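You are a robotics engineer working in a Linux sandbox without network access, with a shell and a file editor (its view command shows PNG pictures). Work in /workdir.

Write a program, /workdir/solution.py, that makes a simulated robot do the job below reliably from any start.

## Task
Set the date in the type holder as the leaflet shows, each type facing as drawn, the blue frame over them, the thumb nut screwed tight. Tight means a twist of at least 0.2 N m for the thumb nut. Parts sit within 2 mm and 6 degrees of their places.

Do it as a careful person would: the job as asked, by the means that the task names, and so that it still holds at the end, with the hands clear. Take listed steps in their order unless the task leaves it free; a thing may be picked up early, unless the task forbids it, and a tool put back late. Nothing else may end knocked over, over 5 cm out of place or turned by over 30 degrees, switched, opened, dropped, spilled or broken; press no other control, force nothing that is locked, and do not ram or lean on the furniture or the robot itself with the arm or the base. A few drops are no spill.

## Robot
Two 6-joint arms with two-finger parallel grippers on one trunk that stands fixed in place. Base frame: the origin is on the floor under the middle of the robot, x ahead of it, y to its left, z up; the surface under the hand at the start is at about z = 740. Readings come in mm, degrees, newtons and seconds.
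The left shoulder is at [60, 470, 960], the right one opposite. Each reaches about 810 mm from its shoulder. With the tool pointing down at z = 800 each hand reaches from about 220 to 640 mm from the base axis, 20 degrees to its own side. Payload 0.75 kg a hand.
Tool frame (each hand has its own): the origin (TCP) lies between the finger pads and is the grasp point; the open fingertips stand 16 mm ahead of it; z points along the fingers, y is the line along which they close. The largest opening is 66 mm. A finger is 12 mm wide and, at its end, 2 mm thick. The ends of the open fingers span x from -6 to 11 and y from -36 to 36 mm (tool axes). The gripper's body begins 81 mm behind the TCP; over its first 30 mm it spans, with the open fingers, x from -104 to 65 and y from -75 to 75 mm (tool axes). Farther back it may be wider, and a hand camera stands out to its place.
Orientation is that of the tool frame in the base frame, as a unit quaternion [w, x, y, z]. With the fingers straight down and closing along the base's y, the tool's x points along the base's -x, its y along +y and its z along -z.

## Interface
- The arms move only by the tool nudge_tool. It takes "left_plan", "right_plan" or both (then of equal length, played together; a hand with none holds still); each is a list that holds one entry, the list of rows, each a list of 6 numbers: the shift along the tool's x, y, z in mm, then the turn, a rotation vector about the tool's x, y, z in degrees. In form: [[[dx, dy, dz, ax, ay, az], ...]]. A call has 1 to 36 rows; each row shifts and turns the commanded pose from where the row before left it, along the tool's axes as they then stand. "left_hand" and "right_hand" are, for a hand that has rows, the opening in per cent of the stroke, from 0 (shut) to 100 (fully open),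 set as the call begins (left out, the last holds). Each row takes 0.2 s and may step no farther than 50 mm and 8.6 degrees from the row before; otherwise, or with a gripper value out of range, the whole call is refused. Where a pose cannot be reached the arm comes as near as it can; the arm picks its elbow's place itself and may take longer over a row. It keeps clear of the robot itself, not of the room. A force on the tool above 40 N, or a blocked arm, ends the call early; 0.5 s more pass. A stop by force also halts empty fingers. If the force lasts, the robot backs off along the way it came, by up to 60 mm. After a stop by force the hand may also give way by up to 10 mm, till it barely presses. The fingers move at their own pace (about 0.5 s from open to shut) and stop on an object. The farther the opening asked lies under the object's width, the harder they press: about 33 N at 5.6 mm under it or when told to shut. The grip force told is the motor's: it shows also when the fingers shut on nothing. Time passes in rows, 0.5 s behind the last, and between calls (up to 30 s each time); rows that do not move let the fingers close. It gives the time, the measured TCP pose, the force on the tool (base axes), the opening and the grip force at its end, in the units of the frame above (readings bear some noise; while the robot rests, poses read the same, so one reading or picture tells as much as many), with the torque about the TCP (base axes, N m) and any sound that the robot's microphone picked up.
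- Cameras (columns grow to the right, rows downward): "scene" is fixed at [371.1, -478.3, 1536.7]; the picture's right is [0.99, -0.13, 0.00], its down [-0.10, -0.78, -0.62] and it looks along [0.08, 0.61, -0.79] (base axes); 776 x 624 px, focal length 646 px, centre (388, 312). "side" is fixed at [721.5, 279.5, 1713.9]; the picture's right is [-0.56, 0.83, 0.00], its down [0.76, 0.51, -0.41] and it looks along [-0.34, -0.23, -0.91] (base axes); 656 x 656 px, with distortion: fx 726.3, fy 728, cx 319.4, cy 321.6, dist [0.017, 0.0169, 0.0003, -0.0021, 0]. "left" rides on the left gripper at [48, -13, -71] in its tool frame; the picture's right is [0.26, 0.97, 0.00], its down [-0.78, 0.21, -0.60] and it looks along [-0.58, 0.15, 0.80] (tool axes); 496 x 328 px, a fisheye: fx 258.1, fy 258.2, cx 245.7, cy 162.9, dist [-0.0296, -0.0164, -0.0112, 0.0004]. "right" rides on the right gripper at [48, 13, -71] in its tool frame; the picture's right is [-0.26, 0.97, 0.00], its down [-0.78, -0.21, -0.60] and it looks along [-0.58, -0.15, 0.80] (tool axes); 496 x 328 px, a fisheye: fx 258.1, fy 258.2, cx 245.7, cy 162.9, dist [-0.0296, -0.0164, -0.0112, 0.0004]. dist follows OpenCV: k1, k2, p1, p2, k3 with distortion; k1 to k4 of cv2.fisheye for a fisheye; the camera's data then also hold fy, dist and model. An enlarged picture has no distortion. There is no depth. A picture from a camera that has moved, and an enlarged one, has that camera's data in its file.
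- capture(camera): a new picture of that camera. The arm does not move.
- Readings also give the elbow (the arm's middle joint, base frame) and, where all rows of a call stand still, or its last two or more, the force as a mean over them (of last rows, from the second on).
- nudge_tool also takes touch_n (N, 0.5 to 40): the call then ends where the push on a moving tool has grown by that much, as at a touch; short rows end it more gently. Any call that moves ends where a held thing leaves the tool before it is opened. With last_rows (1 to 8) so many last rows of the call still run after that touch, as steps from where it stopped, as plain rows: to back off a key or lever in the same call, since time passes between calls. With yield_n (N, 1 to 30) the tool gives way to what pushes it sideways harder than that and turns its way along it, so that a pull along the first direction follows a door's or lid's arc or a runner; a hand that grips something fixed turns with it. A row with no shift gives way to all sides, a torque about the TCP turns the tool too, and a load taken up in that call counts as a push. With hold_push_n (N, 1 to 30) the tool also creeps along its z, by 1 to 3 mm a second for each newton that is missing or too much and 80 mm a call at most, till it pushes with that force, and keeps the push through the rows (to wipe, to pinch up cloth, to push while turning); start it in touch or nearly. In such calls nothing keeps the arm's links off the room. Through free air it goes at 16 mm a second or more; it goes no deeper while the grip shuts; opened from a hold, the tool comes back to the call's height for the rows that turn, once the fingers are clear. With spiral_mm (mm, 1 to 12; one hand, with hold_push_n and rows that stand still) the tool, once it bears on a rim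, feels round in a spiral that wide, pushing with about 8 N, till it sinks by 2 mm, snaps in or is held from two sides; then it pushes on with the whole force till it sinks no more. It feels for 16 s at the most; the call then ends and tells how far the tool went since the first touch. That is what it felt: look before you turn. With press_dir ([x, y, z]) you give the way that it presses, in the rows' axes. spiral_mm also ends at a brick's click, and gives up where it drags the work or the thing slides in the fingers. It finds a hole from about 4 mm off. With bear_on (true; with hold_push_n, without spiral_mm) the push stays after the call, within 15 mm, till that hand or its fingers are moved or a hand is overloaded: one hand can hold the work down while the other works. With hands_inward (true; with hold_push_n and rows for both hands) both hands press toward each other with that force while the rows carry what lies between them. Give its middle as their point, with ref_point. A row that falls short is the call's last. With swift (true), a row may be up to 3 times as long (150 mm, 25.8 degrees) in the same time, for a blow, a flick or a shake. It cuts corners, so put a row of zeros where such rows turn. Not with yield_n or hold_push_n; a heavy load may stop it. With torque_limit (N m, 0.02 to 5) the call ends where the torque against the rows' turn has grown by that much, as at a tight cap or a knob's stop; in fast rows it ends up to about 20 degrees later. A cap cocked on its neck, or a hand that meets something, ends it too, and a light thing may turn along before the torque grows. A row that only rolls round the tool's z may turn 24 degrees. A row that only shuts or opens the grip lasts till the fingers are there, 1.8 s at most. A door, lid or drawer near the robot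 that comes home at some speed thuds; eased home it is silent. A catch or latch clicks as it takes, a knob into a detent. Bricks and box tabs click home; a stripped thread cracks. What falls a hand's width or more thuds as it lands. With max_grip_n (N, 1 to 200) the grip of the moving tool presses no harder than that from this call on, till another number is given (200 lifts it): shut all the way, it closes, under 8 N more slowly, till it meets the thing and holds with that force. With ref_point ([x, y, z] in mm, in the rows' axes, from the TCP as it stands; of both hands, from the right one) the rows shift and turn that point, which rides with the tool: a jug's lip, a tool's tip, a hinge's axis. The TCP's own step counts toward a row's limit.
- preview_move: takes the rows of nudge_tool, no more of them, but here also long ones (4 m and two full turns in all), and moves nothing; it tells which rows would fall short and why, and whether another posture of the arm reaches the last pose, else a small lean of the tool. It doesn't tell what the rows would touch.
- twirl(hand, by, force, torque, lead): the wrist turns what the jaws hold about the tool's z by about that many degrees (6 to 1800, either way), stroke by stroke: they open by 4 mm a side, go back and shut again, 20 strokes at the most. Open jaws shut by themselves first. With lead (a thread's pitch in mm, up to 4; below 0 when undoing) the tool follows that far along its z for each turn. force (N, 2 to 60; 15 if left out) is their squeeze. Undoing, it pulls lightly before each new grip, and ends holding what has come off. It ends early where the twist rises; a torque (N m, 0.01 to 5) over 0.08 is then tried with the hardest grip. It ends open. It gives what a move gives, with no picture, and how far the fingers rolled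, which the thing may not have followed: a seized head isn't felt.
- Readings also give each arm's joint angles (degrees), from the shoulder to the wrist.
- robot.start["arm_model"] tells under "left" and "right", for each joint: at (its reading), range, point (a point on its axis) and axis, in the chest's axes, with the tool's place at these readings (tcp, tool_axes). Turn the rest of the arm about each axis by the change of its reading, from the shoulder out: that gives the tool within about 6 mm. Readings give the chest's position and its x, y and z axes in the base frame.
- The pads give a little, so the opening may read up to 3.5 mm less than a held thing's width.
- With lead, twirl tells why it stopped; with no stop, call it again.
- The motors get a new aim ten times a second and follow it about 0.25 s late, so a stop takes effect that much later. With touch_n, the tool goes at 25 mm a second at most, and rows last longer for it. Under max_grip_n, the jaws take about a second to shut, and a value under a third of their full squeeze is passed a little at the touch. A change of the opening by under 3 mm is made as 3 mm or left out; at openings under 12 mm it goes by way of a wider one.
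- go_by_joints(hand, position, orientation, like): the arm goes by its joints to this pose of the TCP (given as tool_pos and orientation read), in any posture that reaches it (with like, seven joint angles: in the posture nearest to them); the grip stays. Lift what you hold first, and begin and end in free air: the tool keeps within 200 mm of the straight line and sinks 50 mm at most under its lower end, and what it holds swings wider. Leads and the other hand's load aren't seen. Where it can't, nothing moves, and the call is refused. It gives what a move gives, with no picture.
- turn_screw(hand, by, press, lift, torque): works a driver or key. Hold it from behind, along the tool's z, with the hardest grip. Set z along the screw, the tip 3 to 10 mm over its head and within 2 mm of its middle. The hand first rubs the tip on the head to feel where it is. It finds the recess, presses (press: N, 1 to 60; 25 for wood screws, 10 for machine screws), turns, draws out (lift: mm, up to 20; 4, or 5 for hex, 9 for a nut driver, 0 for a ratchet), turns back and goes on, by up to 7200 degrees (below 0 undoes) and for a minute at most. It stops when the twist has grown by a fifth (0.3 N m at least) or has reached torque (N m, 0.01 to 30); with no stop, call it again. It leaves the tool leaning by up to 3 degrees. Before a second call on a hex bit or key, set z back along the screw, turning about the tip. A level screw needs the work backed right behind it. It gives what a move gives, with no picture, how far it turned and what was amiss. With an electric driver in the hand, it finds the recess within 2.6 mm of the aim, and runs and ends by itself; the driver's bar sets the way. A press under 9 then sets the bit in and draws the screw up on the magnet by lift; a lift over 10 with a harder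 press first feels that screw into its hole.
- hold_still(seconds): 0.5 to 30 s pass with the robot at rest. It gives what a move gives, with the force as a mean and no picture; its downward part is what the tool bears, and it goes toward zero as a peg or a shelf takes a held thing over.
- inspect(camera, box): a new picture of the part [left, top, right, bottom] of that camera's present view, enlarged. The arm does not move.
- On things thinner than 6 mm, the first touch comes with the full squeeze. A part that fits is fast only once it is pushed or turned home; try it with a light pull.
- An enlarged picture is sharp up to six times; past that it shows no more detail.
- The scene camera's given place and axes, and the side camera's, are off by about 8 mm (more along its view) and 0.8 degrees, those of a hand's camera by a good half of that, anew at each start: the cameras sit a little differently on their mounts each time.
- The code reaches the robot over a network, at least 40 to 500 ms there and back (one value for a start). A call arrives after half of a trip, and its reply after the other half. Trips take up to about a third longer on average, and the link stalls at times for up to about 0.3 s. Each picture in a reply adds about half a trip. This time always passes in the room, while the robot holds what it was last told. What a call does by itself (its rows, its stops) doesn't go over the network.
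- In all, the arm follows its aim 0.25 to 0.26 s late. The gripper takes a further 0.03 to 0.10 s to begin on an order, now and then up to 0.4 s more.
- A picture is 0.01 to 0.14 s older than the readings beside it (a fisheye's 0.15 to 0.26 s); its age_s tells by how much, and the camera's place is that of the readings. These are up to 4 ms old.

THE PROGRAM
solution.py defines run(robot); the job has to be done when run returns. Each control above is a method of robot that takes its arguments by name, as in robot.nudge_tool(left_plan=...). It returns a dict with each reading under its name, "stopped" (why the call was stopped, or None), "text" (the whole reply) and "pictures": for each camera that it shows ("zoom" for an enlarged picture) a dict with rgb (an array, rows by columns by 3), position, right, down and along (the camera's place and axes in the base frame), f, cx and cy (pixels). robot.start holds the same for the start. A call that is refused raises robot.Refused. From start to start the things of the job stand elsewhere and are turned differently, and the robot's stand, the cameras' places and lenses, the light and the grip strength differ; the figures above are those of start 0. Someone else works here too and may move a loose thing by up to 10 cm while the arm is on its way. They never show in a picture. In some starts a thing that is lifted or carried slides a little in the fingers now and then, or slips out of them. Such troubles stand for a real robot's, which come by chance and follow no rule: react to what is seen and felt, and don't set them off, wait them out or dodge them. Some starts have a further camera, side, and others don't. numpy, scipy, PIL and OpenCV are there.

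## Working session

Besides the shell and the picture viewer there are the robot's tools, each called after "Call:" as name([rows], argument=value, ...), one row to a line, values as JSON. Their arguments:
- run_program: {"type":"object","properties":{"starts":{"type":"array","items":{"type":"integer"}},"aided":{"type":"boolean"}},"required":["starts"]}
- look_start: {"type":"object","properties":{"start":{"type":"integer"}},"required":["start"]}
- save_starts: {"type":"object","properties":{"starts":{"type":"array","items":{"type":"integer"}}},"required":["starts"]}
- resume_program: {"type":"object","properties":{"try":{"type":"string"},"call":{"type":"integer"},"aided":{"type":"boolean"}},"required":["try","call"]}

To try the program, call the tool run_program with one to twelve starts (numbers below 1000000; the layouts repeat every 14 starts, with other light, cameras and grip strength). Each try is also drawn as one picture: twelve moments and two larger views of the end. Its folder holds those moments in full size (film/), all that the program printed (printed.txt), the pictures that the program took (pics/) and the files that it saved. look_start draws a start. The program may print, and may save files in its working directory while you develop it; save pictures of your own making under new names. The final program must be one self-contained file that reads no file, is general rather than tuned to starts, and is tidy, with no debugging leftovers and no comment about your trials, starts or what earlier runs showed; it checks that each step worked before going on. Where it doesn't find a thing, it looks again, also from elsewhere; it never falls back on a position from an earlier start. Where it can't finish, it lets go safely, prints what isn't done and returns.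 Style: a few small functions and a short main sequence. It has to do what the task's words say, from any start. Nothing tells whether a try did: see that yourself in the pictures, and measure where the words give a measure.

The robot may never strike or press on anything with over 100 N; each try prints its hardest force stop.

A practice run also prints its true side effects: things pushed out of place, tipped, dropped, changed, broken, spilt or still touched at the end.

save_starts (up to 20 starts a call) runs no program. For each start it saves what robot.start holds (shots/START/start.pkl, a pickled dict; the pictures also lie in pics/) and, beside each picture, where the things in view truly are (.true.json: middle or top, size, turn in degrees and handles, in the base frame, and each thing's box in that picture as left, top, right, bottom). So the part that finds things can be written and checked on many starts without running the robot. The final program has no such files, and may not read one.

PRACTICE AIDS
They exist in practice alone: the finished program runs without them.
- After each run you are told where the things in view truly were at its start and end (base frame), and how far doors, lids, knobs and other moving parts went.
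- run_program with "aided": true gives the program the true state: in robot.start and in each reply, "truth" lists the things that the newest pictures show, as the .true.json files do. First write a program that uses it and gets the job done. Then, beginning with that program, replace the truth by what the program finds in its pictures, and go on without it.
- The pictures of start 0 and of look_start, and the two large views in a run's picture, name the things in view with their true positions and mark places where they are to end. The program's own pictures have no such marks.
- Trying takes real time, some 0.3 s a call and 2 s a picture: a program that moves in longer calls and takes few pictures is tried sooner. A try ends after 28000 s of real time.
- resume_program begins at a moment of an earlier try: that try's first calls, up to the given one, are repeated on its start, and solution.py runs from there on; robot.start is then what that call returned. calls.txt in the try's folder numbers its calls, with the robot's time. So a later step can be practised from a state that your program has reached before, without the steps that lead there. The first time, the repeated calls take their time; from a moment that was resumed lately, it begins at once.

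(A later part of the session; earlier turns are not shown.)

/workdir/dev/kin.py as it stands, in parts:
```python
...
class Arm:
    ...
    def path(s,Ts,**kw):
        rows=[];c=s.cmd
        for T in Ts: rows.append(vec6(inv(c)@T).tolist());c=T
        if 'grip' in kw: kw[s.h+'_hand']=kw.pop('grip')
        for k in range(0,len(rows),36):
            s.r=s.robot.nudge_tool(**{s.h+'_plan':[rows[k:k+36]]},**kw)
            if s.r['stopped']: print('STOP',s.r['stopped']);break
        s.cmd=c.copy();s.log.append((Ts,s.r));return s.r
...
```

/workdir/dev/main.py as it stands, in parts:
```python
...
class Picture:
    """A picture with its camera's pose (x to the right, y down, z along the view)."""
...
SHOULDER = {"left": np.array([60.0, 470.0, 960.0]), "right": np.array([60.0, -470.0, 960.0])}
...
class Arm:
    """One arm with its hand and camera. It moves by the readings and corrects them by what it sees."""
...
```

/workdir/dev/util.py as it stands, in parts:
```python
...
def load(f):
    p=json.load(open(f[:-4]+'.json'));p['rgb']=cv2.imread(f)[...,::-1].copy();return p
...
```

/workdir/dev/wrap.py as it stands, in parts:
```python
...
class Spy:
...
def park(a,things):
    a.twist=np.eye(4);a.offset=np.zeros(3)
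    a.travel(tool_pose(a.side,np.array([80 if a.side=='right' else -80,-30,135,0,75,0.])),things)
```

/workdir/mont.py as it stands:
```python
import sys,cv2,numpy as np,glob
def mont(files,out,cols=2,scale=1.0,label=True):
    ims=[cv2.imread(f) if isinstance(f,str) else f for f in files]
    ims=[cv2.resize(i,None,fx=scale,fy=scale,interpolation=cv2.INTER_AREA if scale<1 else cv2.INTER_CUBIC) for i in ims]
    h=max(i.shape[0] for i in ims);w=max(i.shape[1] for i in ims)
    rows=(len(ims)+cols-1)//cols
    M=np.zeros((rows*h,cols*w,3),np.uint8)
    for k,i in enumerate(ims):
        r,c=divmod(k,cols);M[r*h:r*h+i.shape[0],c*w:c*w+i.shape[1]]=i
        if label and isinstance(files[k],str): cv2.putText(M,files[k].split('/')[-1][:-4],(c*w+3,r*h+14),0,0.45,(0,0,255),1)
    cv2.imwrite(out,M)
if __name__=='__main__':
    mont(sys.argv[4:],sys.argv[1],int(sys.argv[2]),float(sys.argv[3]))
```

```bash
cd /workdir/dev; cat wrap.py; cat build.py; cat exp_full.py; cat t5.py; cat t6.py; cat ../solution.py
```

```text
"""dev helpers: notes, overlays, truth."""
import main,cv2,numpy as np,time,pickle
from main import *
np.set_printoptions(precision=1,suppress=True,linewidth=200)
NAMES={id(v):k for k,v in vars(main).items() if isinstance(v,Shape)}
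N=[0];LOG=open('log.txt','w');ROBOT=[None]
def draw(P,sh,T,bl=(),im=None):
    im=P.rgb[...,::-1].copy() if im is None else im
    for u in outline(P,sh,T,bl)[1]: cv2.circle(im,tuple((u*16).astype(int)),14,(0,0,255),-1,cv2.LINE_AA,4)
    return im
def fmt(a):
    if isinstance(a,Shape): return NAMES.get(id(a),'shape')
    if isinstance(a,(float,np.floating)): return f'{a:.2f}'
    if isinstance(a,tuple): return '('+' '.join(map(fmt,a))+')'
    return str(a)
def note(*a):
    if a[0] in('sight','load'):
        tag,sh,found,arm,P,T,bl=a;N[0]+=1
        cv2.imwrite(f'o{N[0]:03d}_{tag}.jpg',draw(P,sh,T,bl))
        a=(tag,N[0],arm.side,sh,found,'gap',arm.gap,'in tool',as_vector(inv(arm.pose)@T)[:3],'off',arm.offset,as_vector(arm.twist)[3:])
    print(f'[{ROBOT[0].n}]' if ROBOT[0] else '',*map(fmt,a),file=LOG,flush=True)
main.note=note
class Spy:
    def __init__(s,r): s.r=r;s.start=r.start;s.Refused=r.Refused;s.n=0;s.last=r.start;ROBOT[0]=s
    def __getattr__(s,k):
        def f(**kw):
            s.last=getattr(s.r,k)(**kw);s.n+=1
            if s.last.get('stopped') or k=='twirl': print('   ',k,' | '.join(l for l in s.last['text'].split('\n') if not l.startswith(('left_','right_','chest'))),{k:v for k,v in s.last.items() if not k.startswith(('left_','right_','chest','text','pict','truth','time'))},file=LOG,flush=True)
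            return s.last
        return f
GL=dict(one='1',two='2',three='3',five='5',seven='7',kay='K')
def things_of(truth):
    out=[]
    for t in (truth['things'] if isinstance(truth,dict) else truth):
        n=t['name'];W=shift(*t['centre'][:2],t['foot_top_z'][0])@turn(z=t['yaw'])
        if n=='type holder': out.append(Thing(HOLDER,W@shift(32.5)))
        elif n.endswith(' type'): out.append(Thing(TYPE,W,GL[n.split()[1]]))
        elif n=='thumb nut': out.append(Thing(NUT,W))
        elif n=='blue clamp frame': out.append(Thing(FRAME,W))
        elif n=='frame rest': out.append(Thing(REST,W))
        elif n=='type board': out.append(Thing(BOARD,W))
    return out
def true_spots(things):
    g=np.array([(x,y) for x in range(270,620,15) for y in range(-400,401,15)],float)
    P=np.c_[g,np.full(len(g),TABLE+3)]
    room=np.min([t.shape.distance(carry(inv(t.pose),P)) for t in things],axis=0)
    return np.c_[g,0.5*np.maximum(60-room,0)+0.2*np.maximum(330-g[:,0],0)][room>28]
_follow=Arm.follow
def follow(s,path,learn=True,**o):
    q0=s.q;d=s.drift.copy();_follow(s,path,learn,**o)
    with open('follow.txt','a') as f: print(ROBOT[0].n,int(s.side=='left'),int(learn),len(path),*np.r_[q0,path[-1],joints(s.side,s.aim),s.q,d].round(3),file=f)
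Arm.follow=follow

def resumed(robot,s):
    st=dict(robot.start);p=pickle.load(open(f'/workdir/shots/{s}/start.pkl','rb'));st['pictures']=p['pictures'];now=dict(st)
    robot.start=p;A={k:Arm(robot,k) for k in SHOULDER}
    for a in A.values(): a.reply=now
    return A
def park(a,things):
    a.twist=np.eye(4);a.offset=np.zeros(3)
    a.travel(tool_pose(a.side,np.array([80 if a.side=='right' else -80,-30,135,0,75,0.])),things)
import glob
open('/workdir/dev/main.py','w').write(''.join(open(f).read() for f in sorted(glob.glob('/workdir/dev/p[0-9]_*.py'))).rstrip()+'\n')
import sys;sys.path.insert(0,'/workdir/dev')
from wrap import *
def park(a,things):
    a.twist=np.eye(4);a.offset=np.zeros(3)
    a.travel(tool_pose(a.side,np.array([60 if a.side=='right' else -60,-50,140,0,90,0.])),things)
def run(robot):
    robot=Spy(robot)
    things=things_of(robot.start['truth'])
    A={s:Arm(robot,s) for s in SHOULDER}
    for a in A.values():
        note('cal',a.calibrate(),as_vector(inv(a.given_mount)@a.mount));park(a,things)
    holder=[t for t in things if t.shape is HOLDER][0]
    seated=[]
    steps=[(TYPE,g,shift(x,0,POCKET_FLOOR)) for g,x in DATE]+[(FRAME,None,shift(z=FRAME_SEAT)),(NUT,None,shift(STUD_X,0,STUD_TOP))]
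    for sh,g,seat in steps:
        seat=holder.pose@seat
        t=[t for t in things if t.shape is sh and t.glyph==g and t not in seated][0]
        others=[o for o in things if o is not t]
        for _ in range(3):
            t0=time.time()
            wi,wo=takes(t,others),fittings(sh,seat,others)
            plan=direct_plan(wi,wo);direct=plan is not None
            if not direct: plan=staging_plan(t,wi,wo,others,true_spots(things))
            note('PLAN',sh,g,direct,len(wi),len(wo),plan and (plan.side,plan.price,lean(t.pose@plan.grasp.tool),plan.grasp.width,as_vector(plan.target)),time.time()-t0)
            a=A[plan.side]
            take(a,t,plan,others);lift(a)
            if direct: break
            set_down(a,plan.target,others);t.pose=plan.target;park(a,things)
        seat=plan.target
        top={TYPE:14.5,FRAME:21,NUT:3}[sh]
        a.travel(shift(z=top+35)@seat@inv(a.load.pose),others)
        note('weight',sh,robot.hold_still(seconds=0.5)['text'][:300])
        hover(a,holder,seat,top+22,1.3,seated,30)
        hover(a,holder,seat,top,0.6,seated)
        note('above',lower(a,seat,4))
        sight(a,holder,seated,4,seat[:3,3]+UP*10,50);note('seated',as_vector(inv(seat)@a.pose@a.load.pose))
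        if sh is NUT: break
        let_go(a,8);t.pose=seat;seated.append(t)
        sight(a,holder,seated,4,seat[:3,3]+UP*10,60)
        a.glide(shift(z=35)@a.pose);park(a,things)
    a.reply=robot.twirl(hand=a.side,by=720,force=15,torque=0.3,lead=1.25)
    a.look(seat[:3,3],40)
import os;os.chdir('/tmp')
from wrap import *
import json,glob
def truth(s):
    d={}
    for f in glob.glob(f'/workdir/shots/{s}/pics/*.true.json')+glob.glob(f'/workdir/shots/{s+14}/pics/*.true.json'):
        for t in json.load(open(f))['things']: d[t['name'],tuple(t['centre'])]=t
    return list(d.values())
if __name__=='__main__':
  for s in range(14):
    tr=truth(s);things=things_of(tr);out=[]
    for t in things:
        if t.shape in(TYPE,NUT,FRAME) and t.glyph not in('3','5'):
            others=[o for o in things if o is not t]
            w=takes(t,others);d=min(norm((t.middle-S)[:2]) for S in SHOULDER.values())
            tools=t.pose@np.array([g.tool for g in GRASPS[t.shape]])
            ns=sum((strain(sd,tools)<np.inf).sum() for sd in SHOULDER)
            if d>585 or not w: out.append(f"{t.glyph or fmt(t.shape)}:{d:.0f} {len(w)}/{ns} {w[0].price if w else -1:.0f}")
    print(s,len(things),' | '.join(out))
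from t5 import *
import sys
for s in (map(int,sys.argv[1:]) if sys.argv[1:] else range(14)):
    things=things_of(truth(s));hs=[t for t in things if t.shape is HOLDER];holder=hs[0];seated=[];out=[];t0=time.time()
    things=[t for k,t in enumerate(things) if not any(o.shape is t.shape and norm(o.middle-t.middle)<5 for o in things[:k])]
    for k,(name,sh,g,seat0) in enumerate(STEPS):
        t=[t for t in things if t.shape is sh and t.glyph==g and t not in seated][0]
        others=[o for o in things if o is not t];o=(g or fmt(sh))+':'
        for _ in range(4):
            seat=holder.pose@seat0
            wi,wo=takes(t,others),fittings(sh,seat,others)
            if not wi: o+=f'NONE({len(wi)},{len(wo)})';break
            plan=direct_plan(wi,wo);direct=plan is not None
            if not direct: plan=wo and staging_plan(t,wi,wo,others,true_spots(things))
            if not plan:
                t1=time.time();plan=drag_plan(holder,seated,STEPS[k:],SHOULDER,[x for x in things if x is not holder and x not in seated])
                if not plan: o+='NODRAG';break
                o+=f'DRAG{plan.side[0]}{plan.price:.0f}{as_vector(inv(holder.pose)@plan.target)[[0,1,5]]}x{plan.grasp.tool[0,3]:.0f}/{lean(plan.grasp.tool):.0f} {time.time()-t1:.0f}s '
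                for x in seated+[holder]: x.pose=plan.target@inv(holder.pose)@x.pose
                continue
            o+=f"{plan.side[0].upper() if direct else plan.side[0]}{plan.price:.0f}/{lean(t.pose@plan.grasp.tool):.0f}/{lean(plan.target@plan.grasp.tool):.0f} "
            t.pose=plan.target
            if direct: break
        t.pose=seat;seated.append(t);out.append(o)
    print(s,f'{time.time()-t0:.0f}s',' '.join(out))
import sys;sys.path.insert(0,'/workdir/dev')
from wrap import *
def run(robot):
    robot=Spy(robot);A=resumed(robot,0);a=A['left']
    np.set_printoptions(precision=2)
    def st(tag,pic=True):
        n=[]
        if pic:
            r=robot.inspect(camera='scene',box=[230,300,360,404]);n=[t for t in r['truth'] if 'nut' in t['name'] or 'holder' in t['name']]
        note(tag,a.q[5],as_vector(a.reading)[:3],a.gap,a.reply['left_ft_torque'][2],a.reply['left_contact_force'],[(t['centre'][:2],t['yaw']) for t in n])
    a.send([[0,0,0,0,0,10]]*6);st('turned');a.grip(66);note(a.calibrate())
    nut=Thing(NUT,shift(295,70,770.2))
    P=a.look(carry(a.pose,[(0,0,12)])[0],30)
    T,f=max((locate(P,NUT,nut.pose@turn(z=z),12,[a.fingers]) for z in (0,10,20)),key=lambda r:r[1])
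    note('sight',NUT,f,a,P,T,[a.fingers])
    tool=min((T@turn(z=z)@GRASPS[NUT][0].tool for z in range(0,360,30)),key=lambda t:apart(t,a.pose)[1])
    tool=placed(swing(tool[:3,2],a.pose[:3,2])@tool,tool[:3,3])
    a.grip(36);a.settle(tool,0.6);a.grip(0);st('gripped')
    for k in range(24):
        a.send([[0,0,0,0,0,3]]+[[0]*6]*1);st('step',k>3)
        if k in(12,18): a.look(carry(a.pose,[(0,0,12)])[0],25)
    a.grip(35);st('open')
```

View /workdir/start0/pics/000_scene.png

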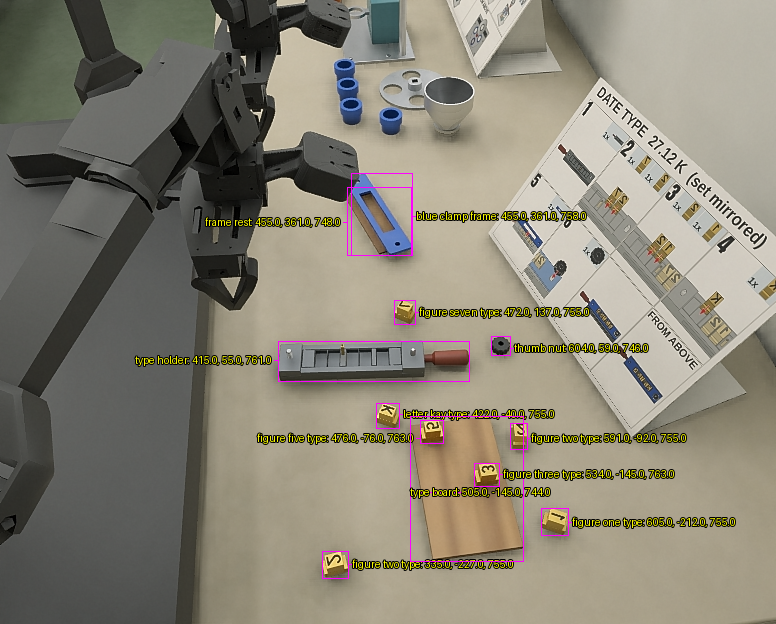

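```bash
cd /workdir; ls shots/0/pics shots/1/pics; python3 -c "
import json
d=json.load(open('shots/1/pics/000_scene.true.json'))
print(d.keys())
for t in d['things']: print(t)
"; ls runs; cat runs/021*/log.txt | tail -30
```

```text
shots/0/pics:
000_left.json
000_left.png
000_left.true.json
000_right.json
000_right.png
000_right.true.json
000_scene.json
000_scene.png
000_scene.true.json
000_side.json
000_side.png
000_side.true.json

shots/1/pics:
000_left.json
000_left.png
000_left.true.json
000_right.json
000_right.png
000_right.true.json
000_scene.json
000_scene.png
000_scene.true.json
000_side.json
000_side.png
000_side.true.json
dict_keys(['time_s', 'things'])
{'name': 'type holder', 'centre': [341.0, 176.0, 761.0], 'size': [273.0, 48.0, 41.0], 'yaw': 75.0, 'tilt': 0, 'foot_top_z': [740.0, 781.0], 'box': [370, 215, 483, 289]}
{'name': 'figure one type', 'centre': [517.0, -346.0, 748.0], 'size': [16.0, 28.0, 31.0], 'yaw': 115.0, 'tilt': 90, 'foot_top_z': [740.0, 756.0], 'box': [325, 497, 348, 525]}
{'name': 'letter kay type', 'centre': [692.0, -298.0, 755.0], 'size': [16.0, 28.0, 31.0], 'yaw': 157.0, 'tilt': 0, 'foot_top_z': [740.0, 770.0], 'box': [455, 539, 480, 569]}
{'name': 'figure two type', 'centre': [348.0, -372.0, 755.0], 'size': [16.0, 28.0, 31.0], 'yaw': 0.0, 'tilt': 0, 'foot_top_z': [740.0, 770.0], 'box': [218, 448, 241, 476]}
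{'name': 'figure seven type', 'centre': [435.0, -176.0, 760.0], 'size': [16.0, 28.0, 31.0], 'yaw': -122.0, 'tilt': 45, 'foot_top_z': [739.0, 780.0], 'box': [351, 383, 369, 405]}
{'name': 'figure two type', 'centre': [291.0, -31.0, 755.0], 'size': [16.0, 28.0, 31.0], 'yaw': -166.0, 'tilt': 0, 'foot_top_z': [740.0, 770.0], 'box': [334, 294, 349, 315]}
{'name': 'blue clamp frame', 'centre': [507.0, 304.0, 758.0], 'size': [208.0, 42.0, 5.0], 'yaw': -86.0, 'tilt': 0, 'foot_top_z': [756.0, 761.0], 'box': [503, 215, 559, 282]}
{'name': 'thumb nut', 'centre': [540.0, 108.0, 746.0], 'size': [28.0, 28.0, 12.0], 'yaw': -6.0, 'tilt': 0, 'foot_top_z': [740.0, 752.0], 'box': [494, 310, 510, 325]}
{'name': 'figure five type', 'centre': [481.0, -154.0, 763.0], 'size': [16.0, 28.0, 31.0], 'yaw': -102.0, 'tilt': 0, 'foot_top_z': [748.0, 778.0], 'box': [382, 384, 402, 410]}
{'name': 'frame rest', 'centre': [507.0, 304.0, 748.0], 'size': [160.0, 60.0, 16.0], 'yaw': -86.0, 'tilt': 0, 'foot_top_z': [740.0, 756.0], 'box': [501, 227, 558, 282]}
{'name': 'type board', 'centre': [496.0, -227.0, 744.0], 'size': [180.0, 110.0, 8.0], 'yaw': -102.0, 'tilt': 0, 'foot_top_z': [740.0, 748.0], 'box': [302, 386, 441, 508]}
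{'name': 'figure three type', 'centre': [524.0, -233.0, 763.0], 'size': [16.0, 28.0, 31.0], 'yaw': -102.0, 'tilt': 0, 'foot_top_z': [748.0, 778.0], 'box': [376, 435, 398, 462]}
{'name': 'blue dosing cup', 'centre': [515.0, 470.0, 758.0], 'size': [46.0, 46.0, 37.0], 'yaw': -90.0, 'tilt': 0, 'foot_top_z': [740.0, 777.0], 'box': [557, 193, 581, 219]}
{'name': 'blue dosing cup', 'centre': [440.0, 515.0, 758.0], 'size': [46.0, 46.0, 37.0], 'yaw': -90.0, 'tilt': 0, 'foot_top_z': [740.0, 777.0], 'box': [533, 173, 556, 197]}
{'name': 'steel hopper', 'centre': [625.0, 450.0, 786.0], 'size': [97.0, 95.0, 92.0], 'yaw': -90.0, 'tilt': 0, 'foot_top_z': [740.0, 832.0], 'box': [597, 186, 652, 243]}
{'name': 'date type leaflet', 'centre': [719.0, -41.0, 873.0], 'size': [420.0, 193.0, 265.0], 'yaw': -88.0, 'tilt': 0, 'foot_top_z': [740.0, 1005.0], 'box': [444, 225, 698, 583]}
002_start5
003_start0
004_start0
005_start0
006_start0
007_start0
007_start22
007_start6
008_start0
008_start22
009_start22
010_start0
011_start0
012_start0
013_start0
014_start0
015_start0
016_start0
017_start0
018_start0
019_start0
020_start0
021_start0
[2] turned -82.67 [289.2  63.4 795.9] 25.00 0.14 [-5.0, 5.8, 7.2] [([415.0, 56.0], 173.0), ([296.0, 70.0], 72.0)]
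[4] 1.00
[5] sight 1 left NUT 0.72 gap 65.90 in tool [-3.91  4.69 21.89] off [0. 0. 0.] [0. 0. 0.]
[10] gripped -68.18 [294.3  65.8 793. ] 25.60 -0.02 [2.8, -6.8, -0.1] [([415.0, 56.0], 173.0), ([296.0, 70.0], 72.0)]
[11] step -65.69 [294.2  65.8 793. ] 25.60 0.09 [3.7, -8.1, 0.2] []
[12] step -62.35 [294.1  65.7 793. ] 25.40 0.00 [4.6, -7.9, -0.3] []
[13] step -59.66 [294.1  65.7 793. ] 25.40 0.07 [4.2, -8.2, 0.7] []
[14] step -56.63 [294.2  65.7 793. ] 25.40 0.06 [4.3, -10.1, 0.3] []
[16] step -53.63 [294.3  65.7 792.9] 25.40 0.10 [5.2, -9.9, 0.0] [([415.0, 56.0], 173.0), ([296.0, 70.0], 60.0)]
[18] step -51.01 [294.2  65.8 793. ] 25.40 0.16 [2.6, -6.1, -0.4] [([415.0, 56.0], 173.0), ([296.0, 70.0], 57.0)]
[20] step -47.05 [294.2  66.1 793.3] 25.40 0.07 [2.8, -6.3, -0.8] [([415.0, 56.0], 173.0), ([296.0, 71.0], 53.0)]
[22] step -44.61 [294.3  66.7 793.2] 25.40 0.09 [4.0, -7.1, -0.7] [([415.0, 56.0], 173.0), ([295.0, 71.0], 51.0)]
[24] step -41.53 [294.3  66.7 793.2] 25.20 0.12 [4.7, -7.5, 0.0] [([415.0, 56.0], 173.0), ([296.0, 71.0], 48.0)]
[26] step -38.82 [294.3  66.7 793.3] 25.20 0.10 [3.7, -7.2, 0.5] [([415.0, 56.0], 173.0), ([296.0, 71.0], 45.0)]
[28] step -35.56 [294.4  66.7 793.2] 25.20 0.10 [2.8, -9.3, 0.0] [([415.0, 56.0], 173.0), ([295.0, 71.0], 42.0)]
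[30] step -32.92 [294.4  68.1 793. ] 25.20 0.15 [1.6, -3.1, -0.5] [([415.0, 57.0], 172.0), ([296.0, 73.0], 40.0)]
[32] step -29.90 [294.4  68.1 793. ] 25.20 0.13 [0.3, -4.5, 0.1] [([415.0, 57.0], 172.0), ([296.0, 73.0], 37.0)]
[35] step -26.98 [294.4  68.2 793. ] 25.20 0.15 [-1.2, 0.5, 0.2] [([415.0, 57.0], 172.0), ([296.0, 73.0], 34.0)]
[37] step -23.81 [294.4  68.2 793.1] 25.20 0.15 [0.1, -2.7, 0.4] [([415.0, 57.0], 172.0), ([296.0, 73.0], 31.0)]
[39] step -21.10 [294.4  68.3 793.1] 25.20 0.17 [0.3, -2.9, 0.0] [([415.0, 57.0], 172.0), ([296.0, 74.0], 28.0)]
[41] step -18.01 [294.4  68.3 793.2] 25.20 0.19 [-1.0, 0.3, 0.0] [([415.0, 57.0], 172.0), ([296.0, 74.0], 25.0)]
[43] step -15.11 [294.3  68.3 793.2] 25.20 0.26 [-0.5, -0.3, 1.3] [([415.0, 57.0], 172.0), ([296.0, 74.0], 22.0)]
[45] step -11.61 [294.2  68.  793.1] 25.20 0.21 [0.6, -2.2, 0.1] [([415.0, 57.0], 172.0), ([296.0, 73.0], 20.0)]
[48] step -8.75 [294.3  68.7 793.4] 25.20 0.18 [2.3, -4.0, -0.3] [([415.0, 57.0], 172.0), ([296.0, 74.0], 17.0)]
[50] step -5.97 [294.2  68.7 793.5] 25.00 0.29 [-0.7, 0.1, -0.1] [([415.0, 57.0], 172.0), ([296.0, 74.0], 15.0)]
[52] step -3.11 [294.1  68.7 793.5] 25.00 0.35 [-1.1, 0.6, 0.4] [([415.0, 57.0], 172.0), ([296.0, 74.0], 12.0)]
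[54] step 0.44 [294.1  68.7 793.5] 25.00 0.24 [-0.5, -2.4, -0.6] [([415.0, 57.0], 172.0), ([296.0, 74.0], 10.0)]
[56] step 2.76 [294.   68.8 793.5] 25.00 0.44 [-1.7, -0.3, 0.8] [([415.0, 57.0], 172.0), ([296.0, 74.0], 8.0)]
[58] open 3.55 [294.4  68.8 793.7] 35.10 0.12 [-0.3, -1.0, -1.9] [([415.0, 57.0], 172.0), ([296.0, 74.0], 8.0)]
```

```bash
cd /workdir; python3 mont.py v/a.png 5 0.5 $(for i in $(seq 0 19); do echo shots/$i/pics/000_scene.png; done); python3 mont.py v/b.png 4 0.9 $(for i in 0 1 3 9 11 13; do echo shots/$i/pics/000_left.png shots/$i/pics/000_right.png; done)
```

```text
(no output)
```

View /workdir/v/a.png

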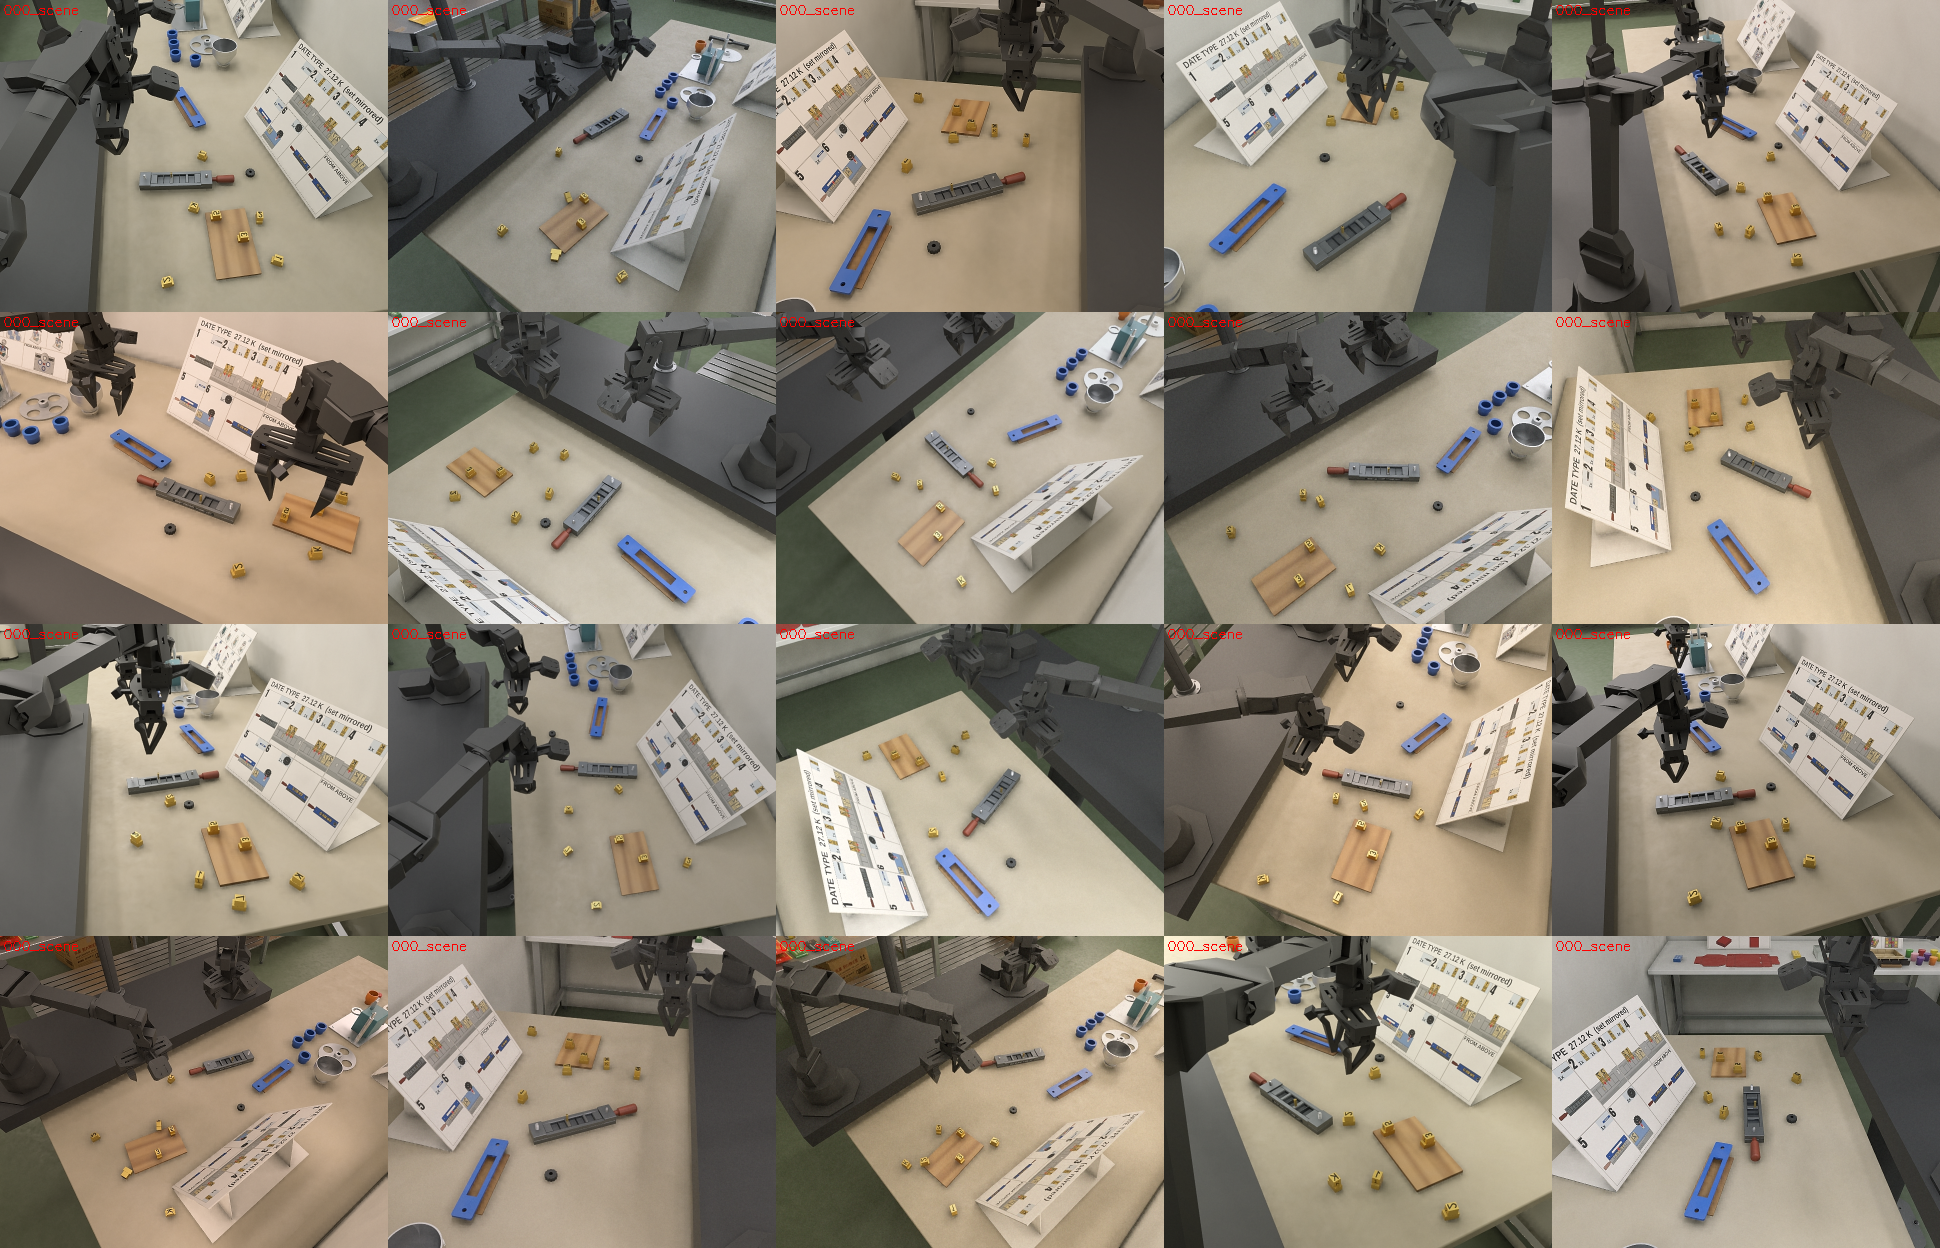

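View /workdir/v/b.png

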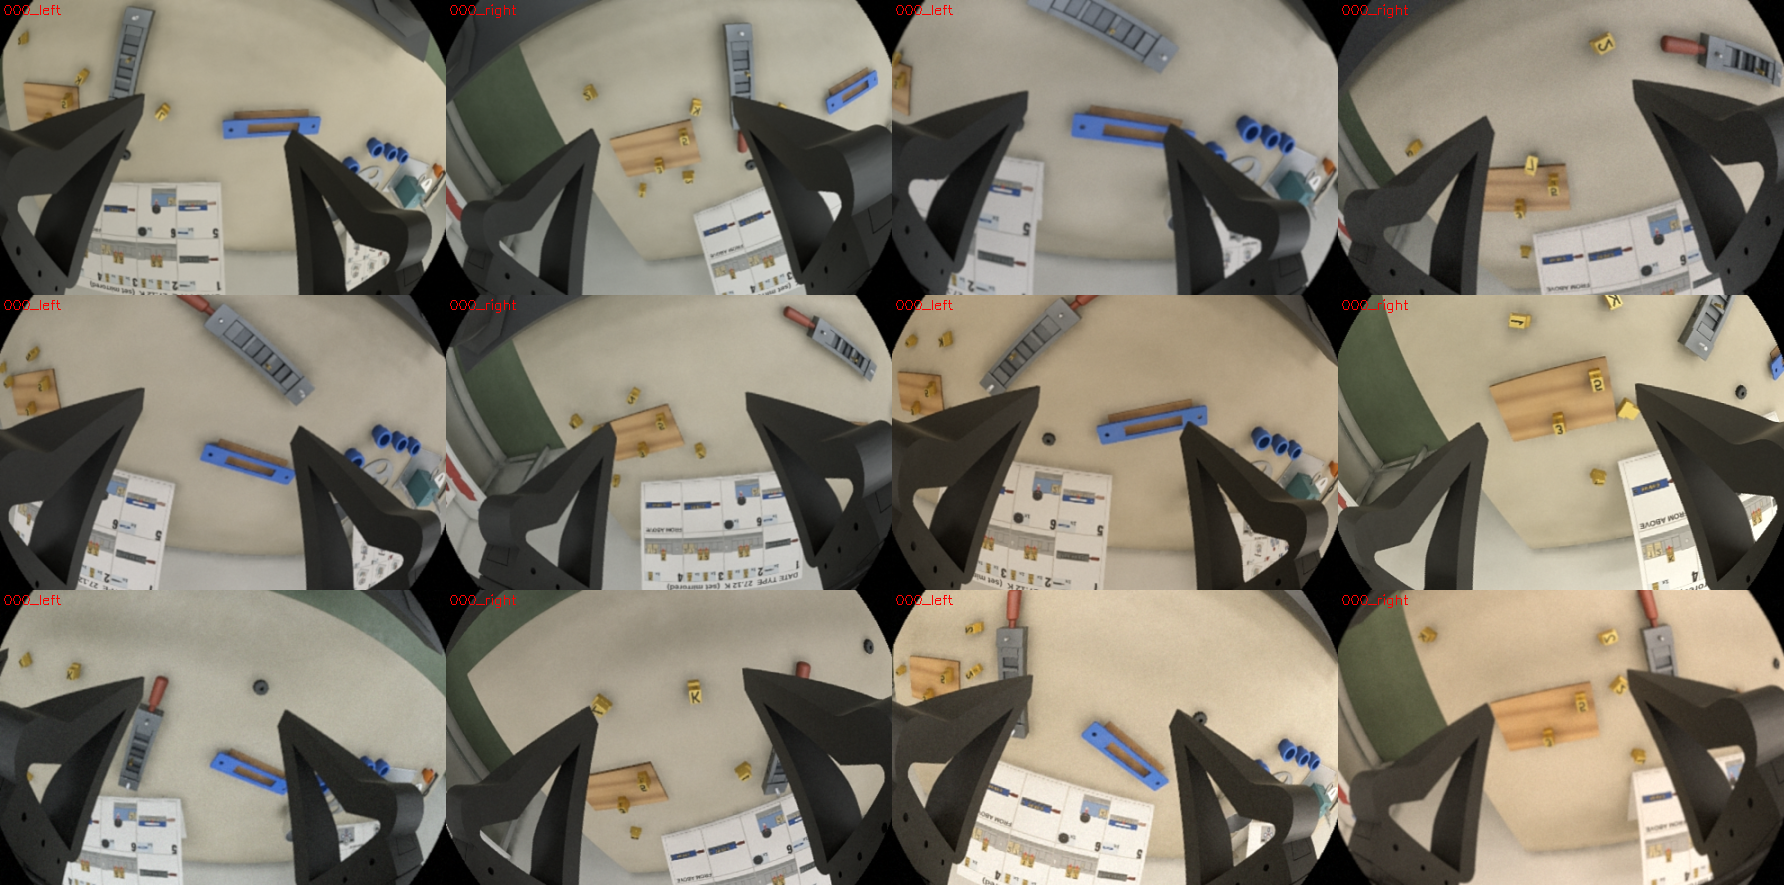

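```bash
cd /workdir; cat > solution.py <<'EOF'
import sys;sys.path.insert(0,'/workdir/dev')
from wrap import *
def run(robot):
    robot=Spy(robot)
    A={s:Arm(robot,s) for s in SHOULDER}
    out=dict(start=robot.start,wide={},zoom=[])
    for a in A.values(): park(a,[])
    for cam in ('scene','side'):
        if cam in robot.start['pictures']:
            r=robot.capture(camera=cam);out['wide'][cam]=r['pictures'][cam];out[cam+'_truth']=r['truth']
    W=Picture(out['wide']['scene'])
    for t in out['scene_truth']:
        n=t['name']
        if n.endswith(' type') or n in('thumb nut','type holder','blue clamp frame','type board'):
            b=np.array(t['box'],float);c=(b[:2]+b[2:])/2;half=np.clip(max(b[2:]-b[:2])/2+(15 if n!='type holder' else 45),55,300)
            c=np.clip(c,half,W.size-half)
            box=np.r_[c-half,c+half].round().astype(int).tolist()
            out['zoom'].append((n,box,robot.inspect(camera='scene',box=box)['pictures']['zoom']))
    pickle.dump(out,open('rec.pkl','wb'))
EOF
```

```text
(no output)
```

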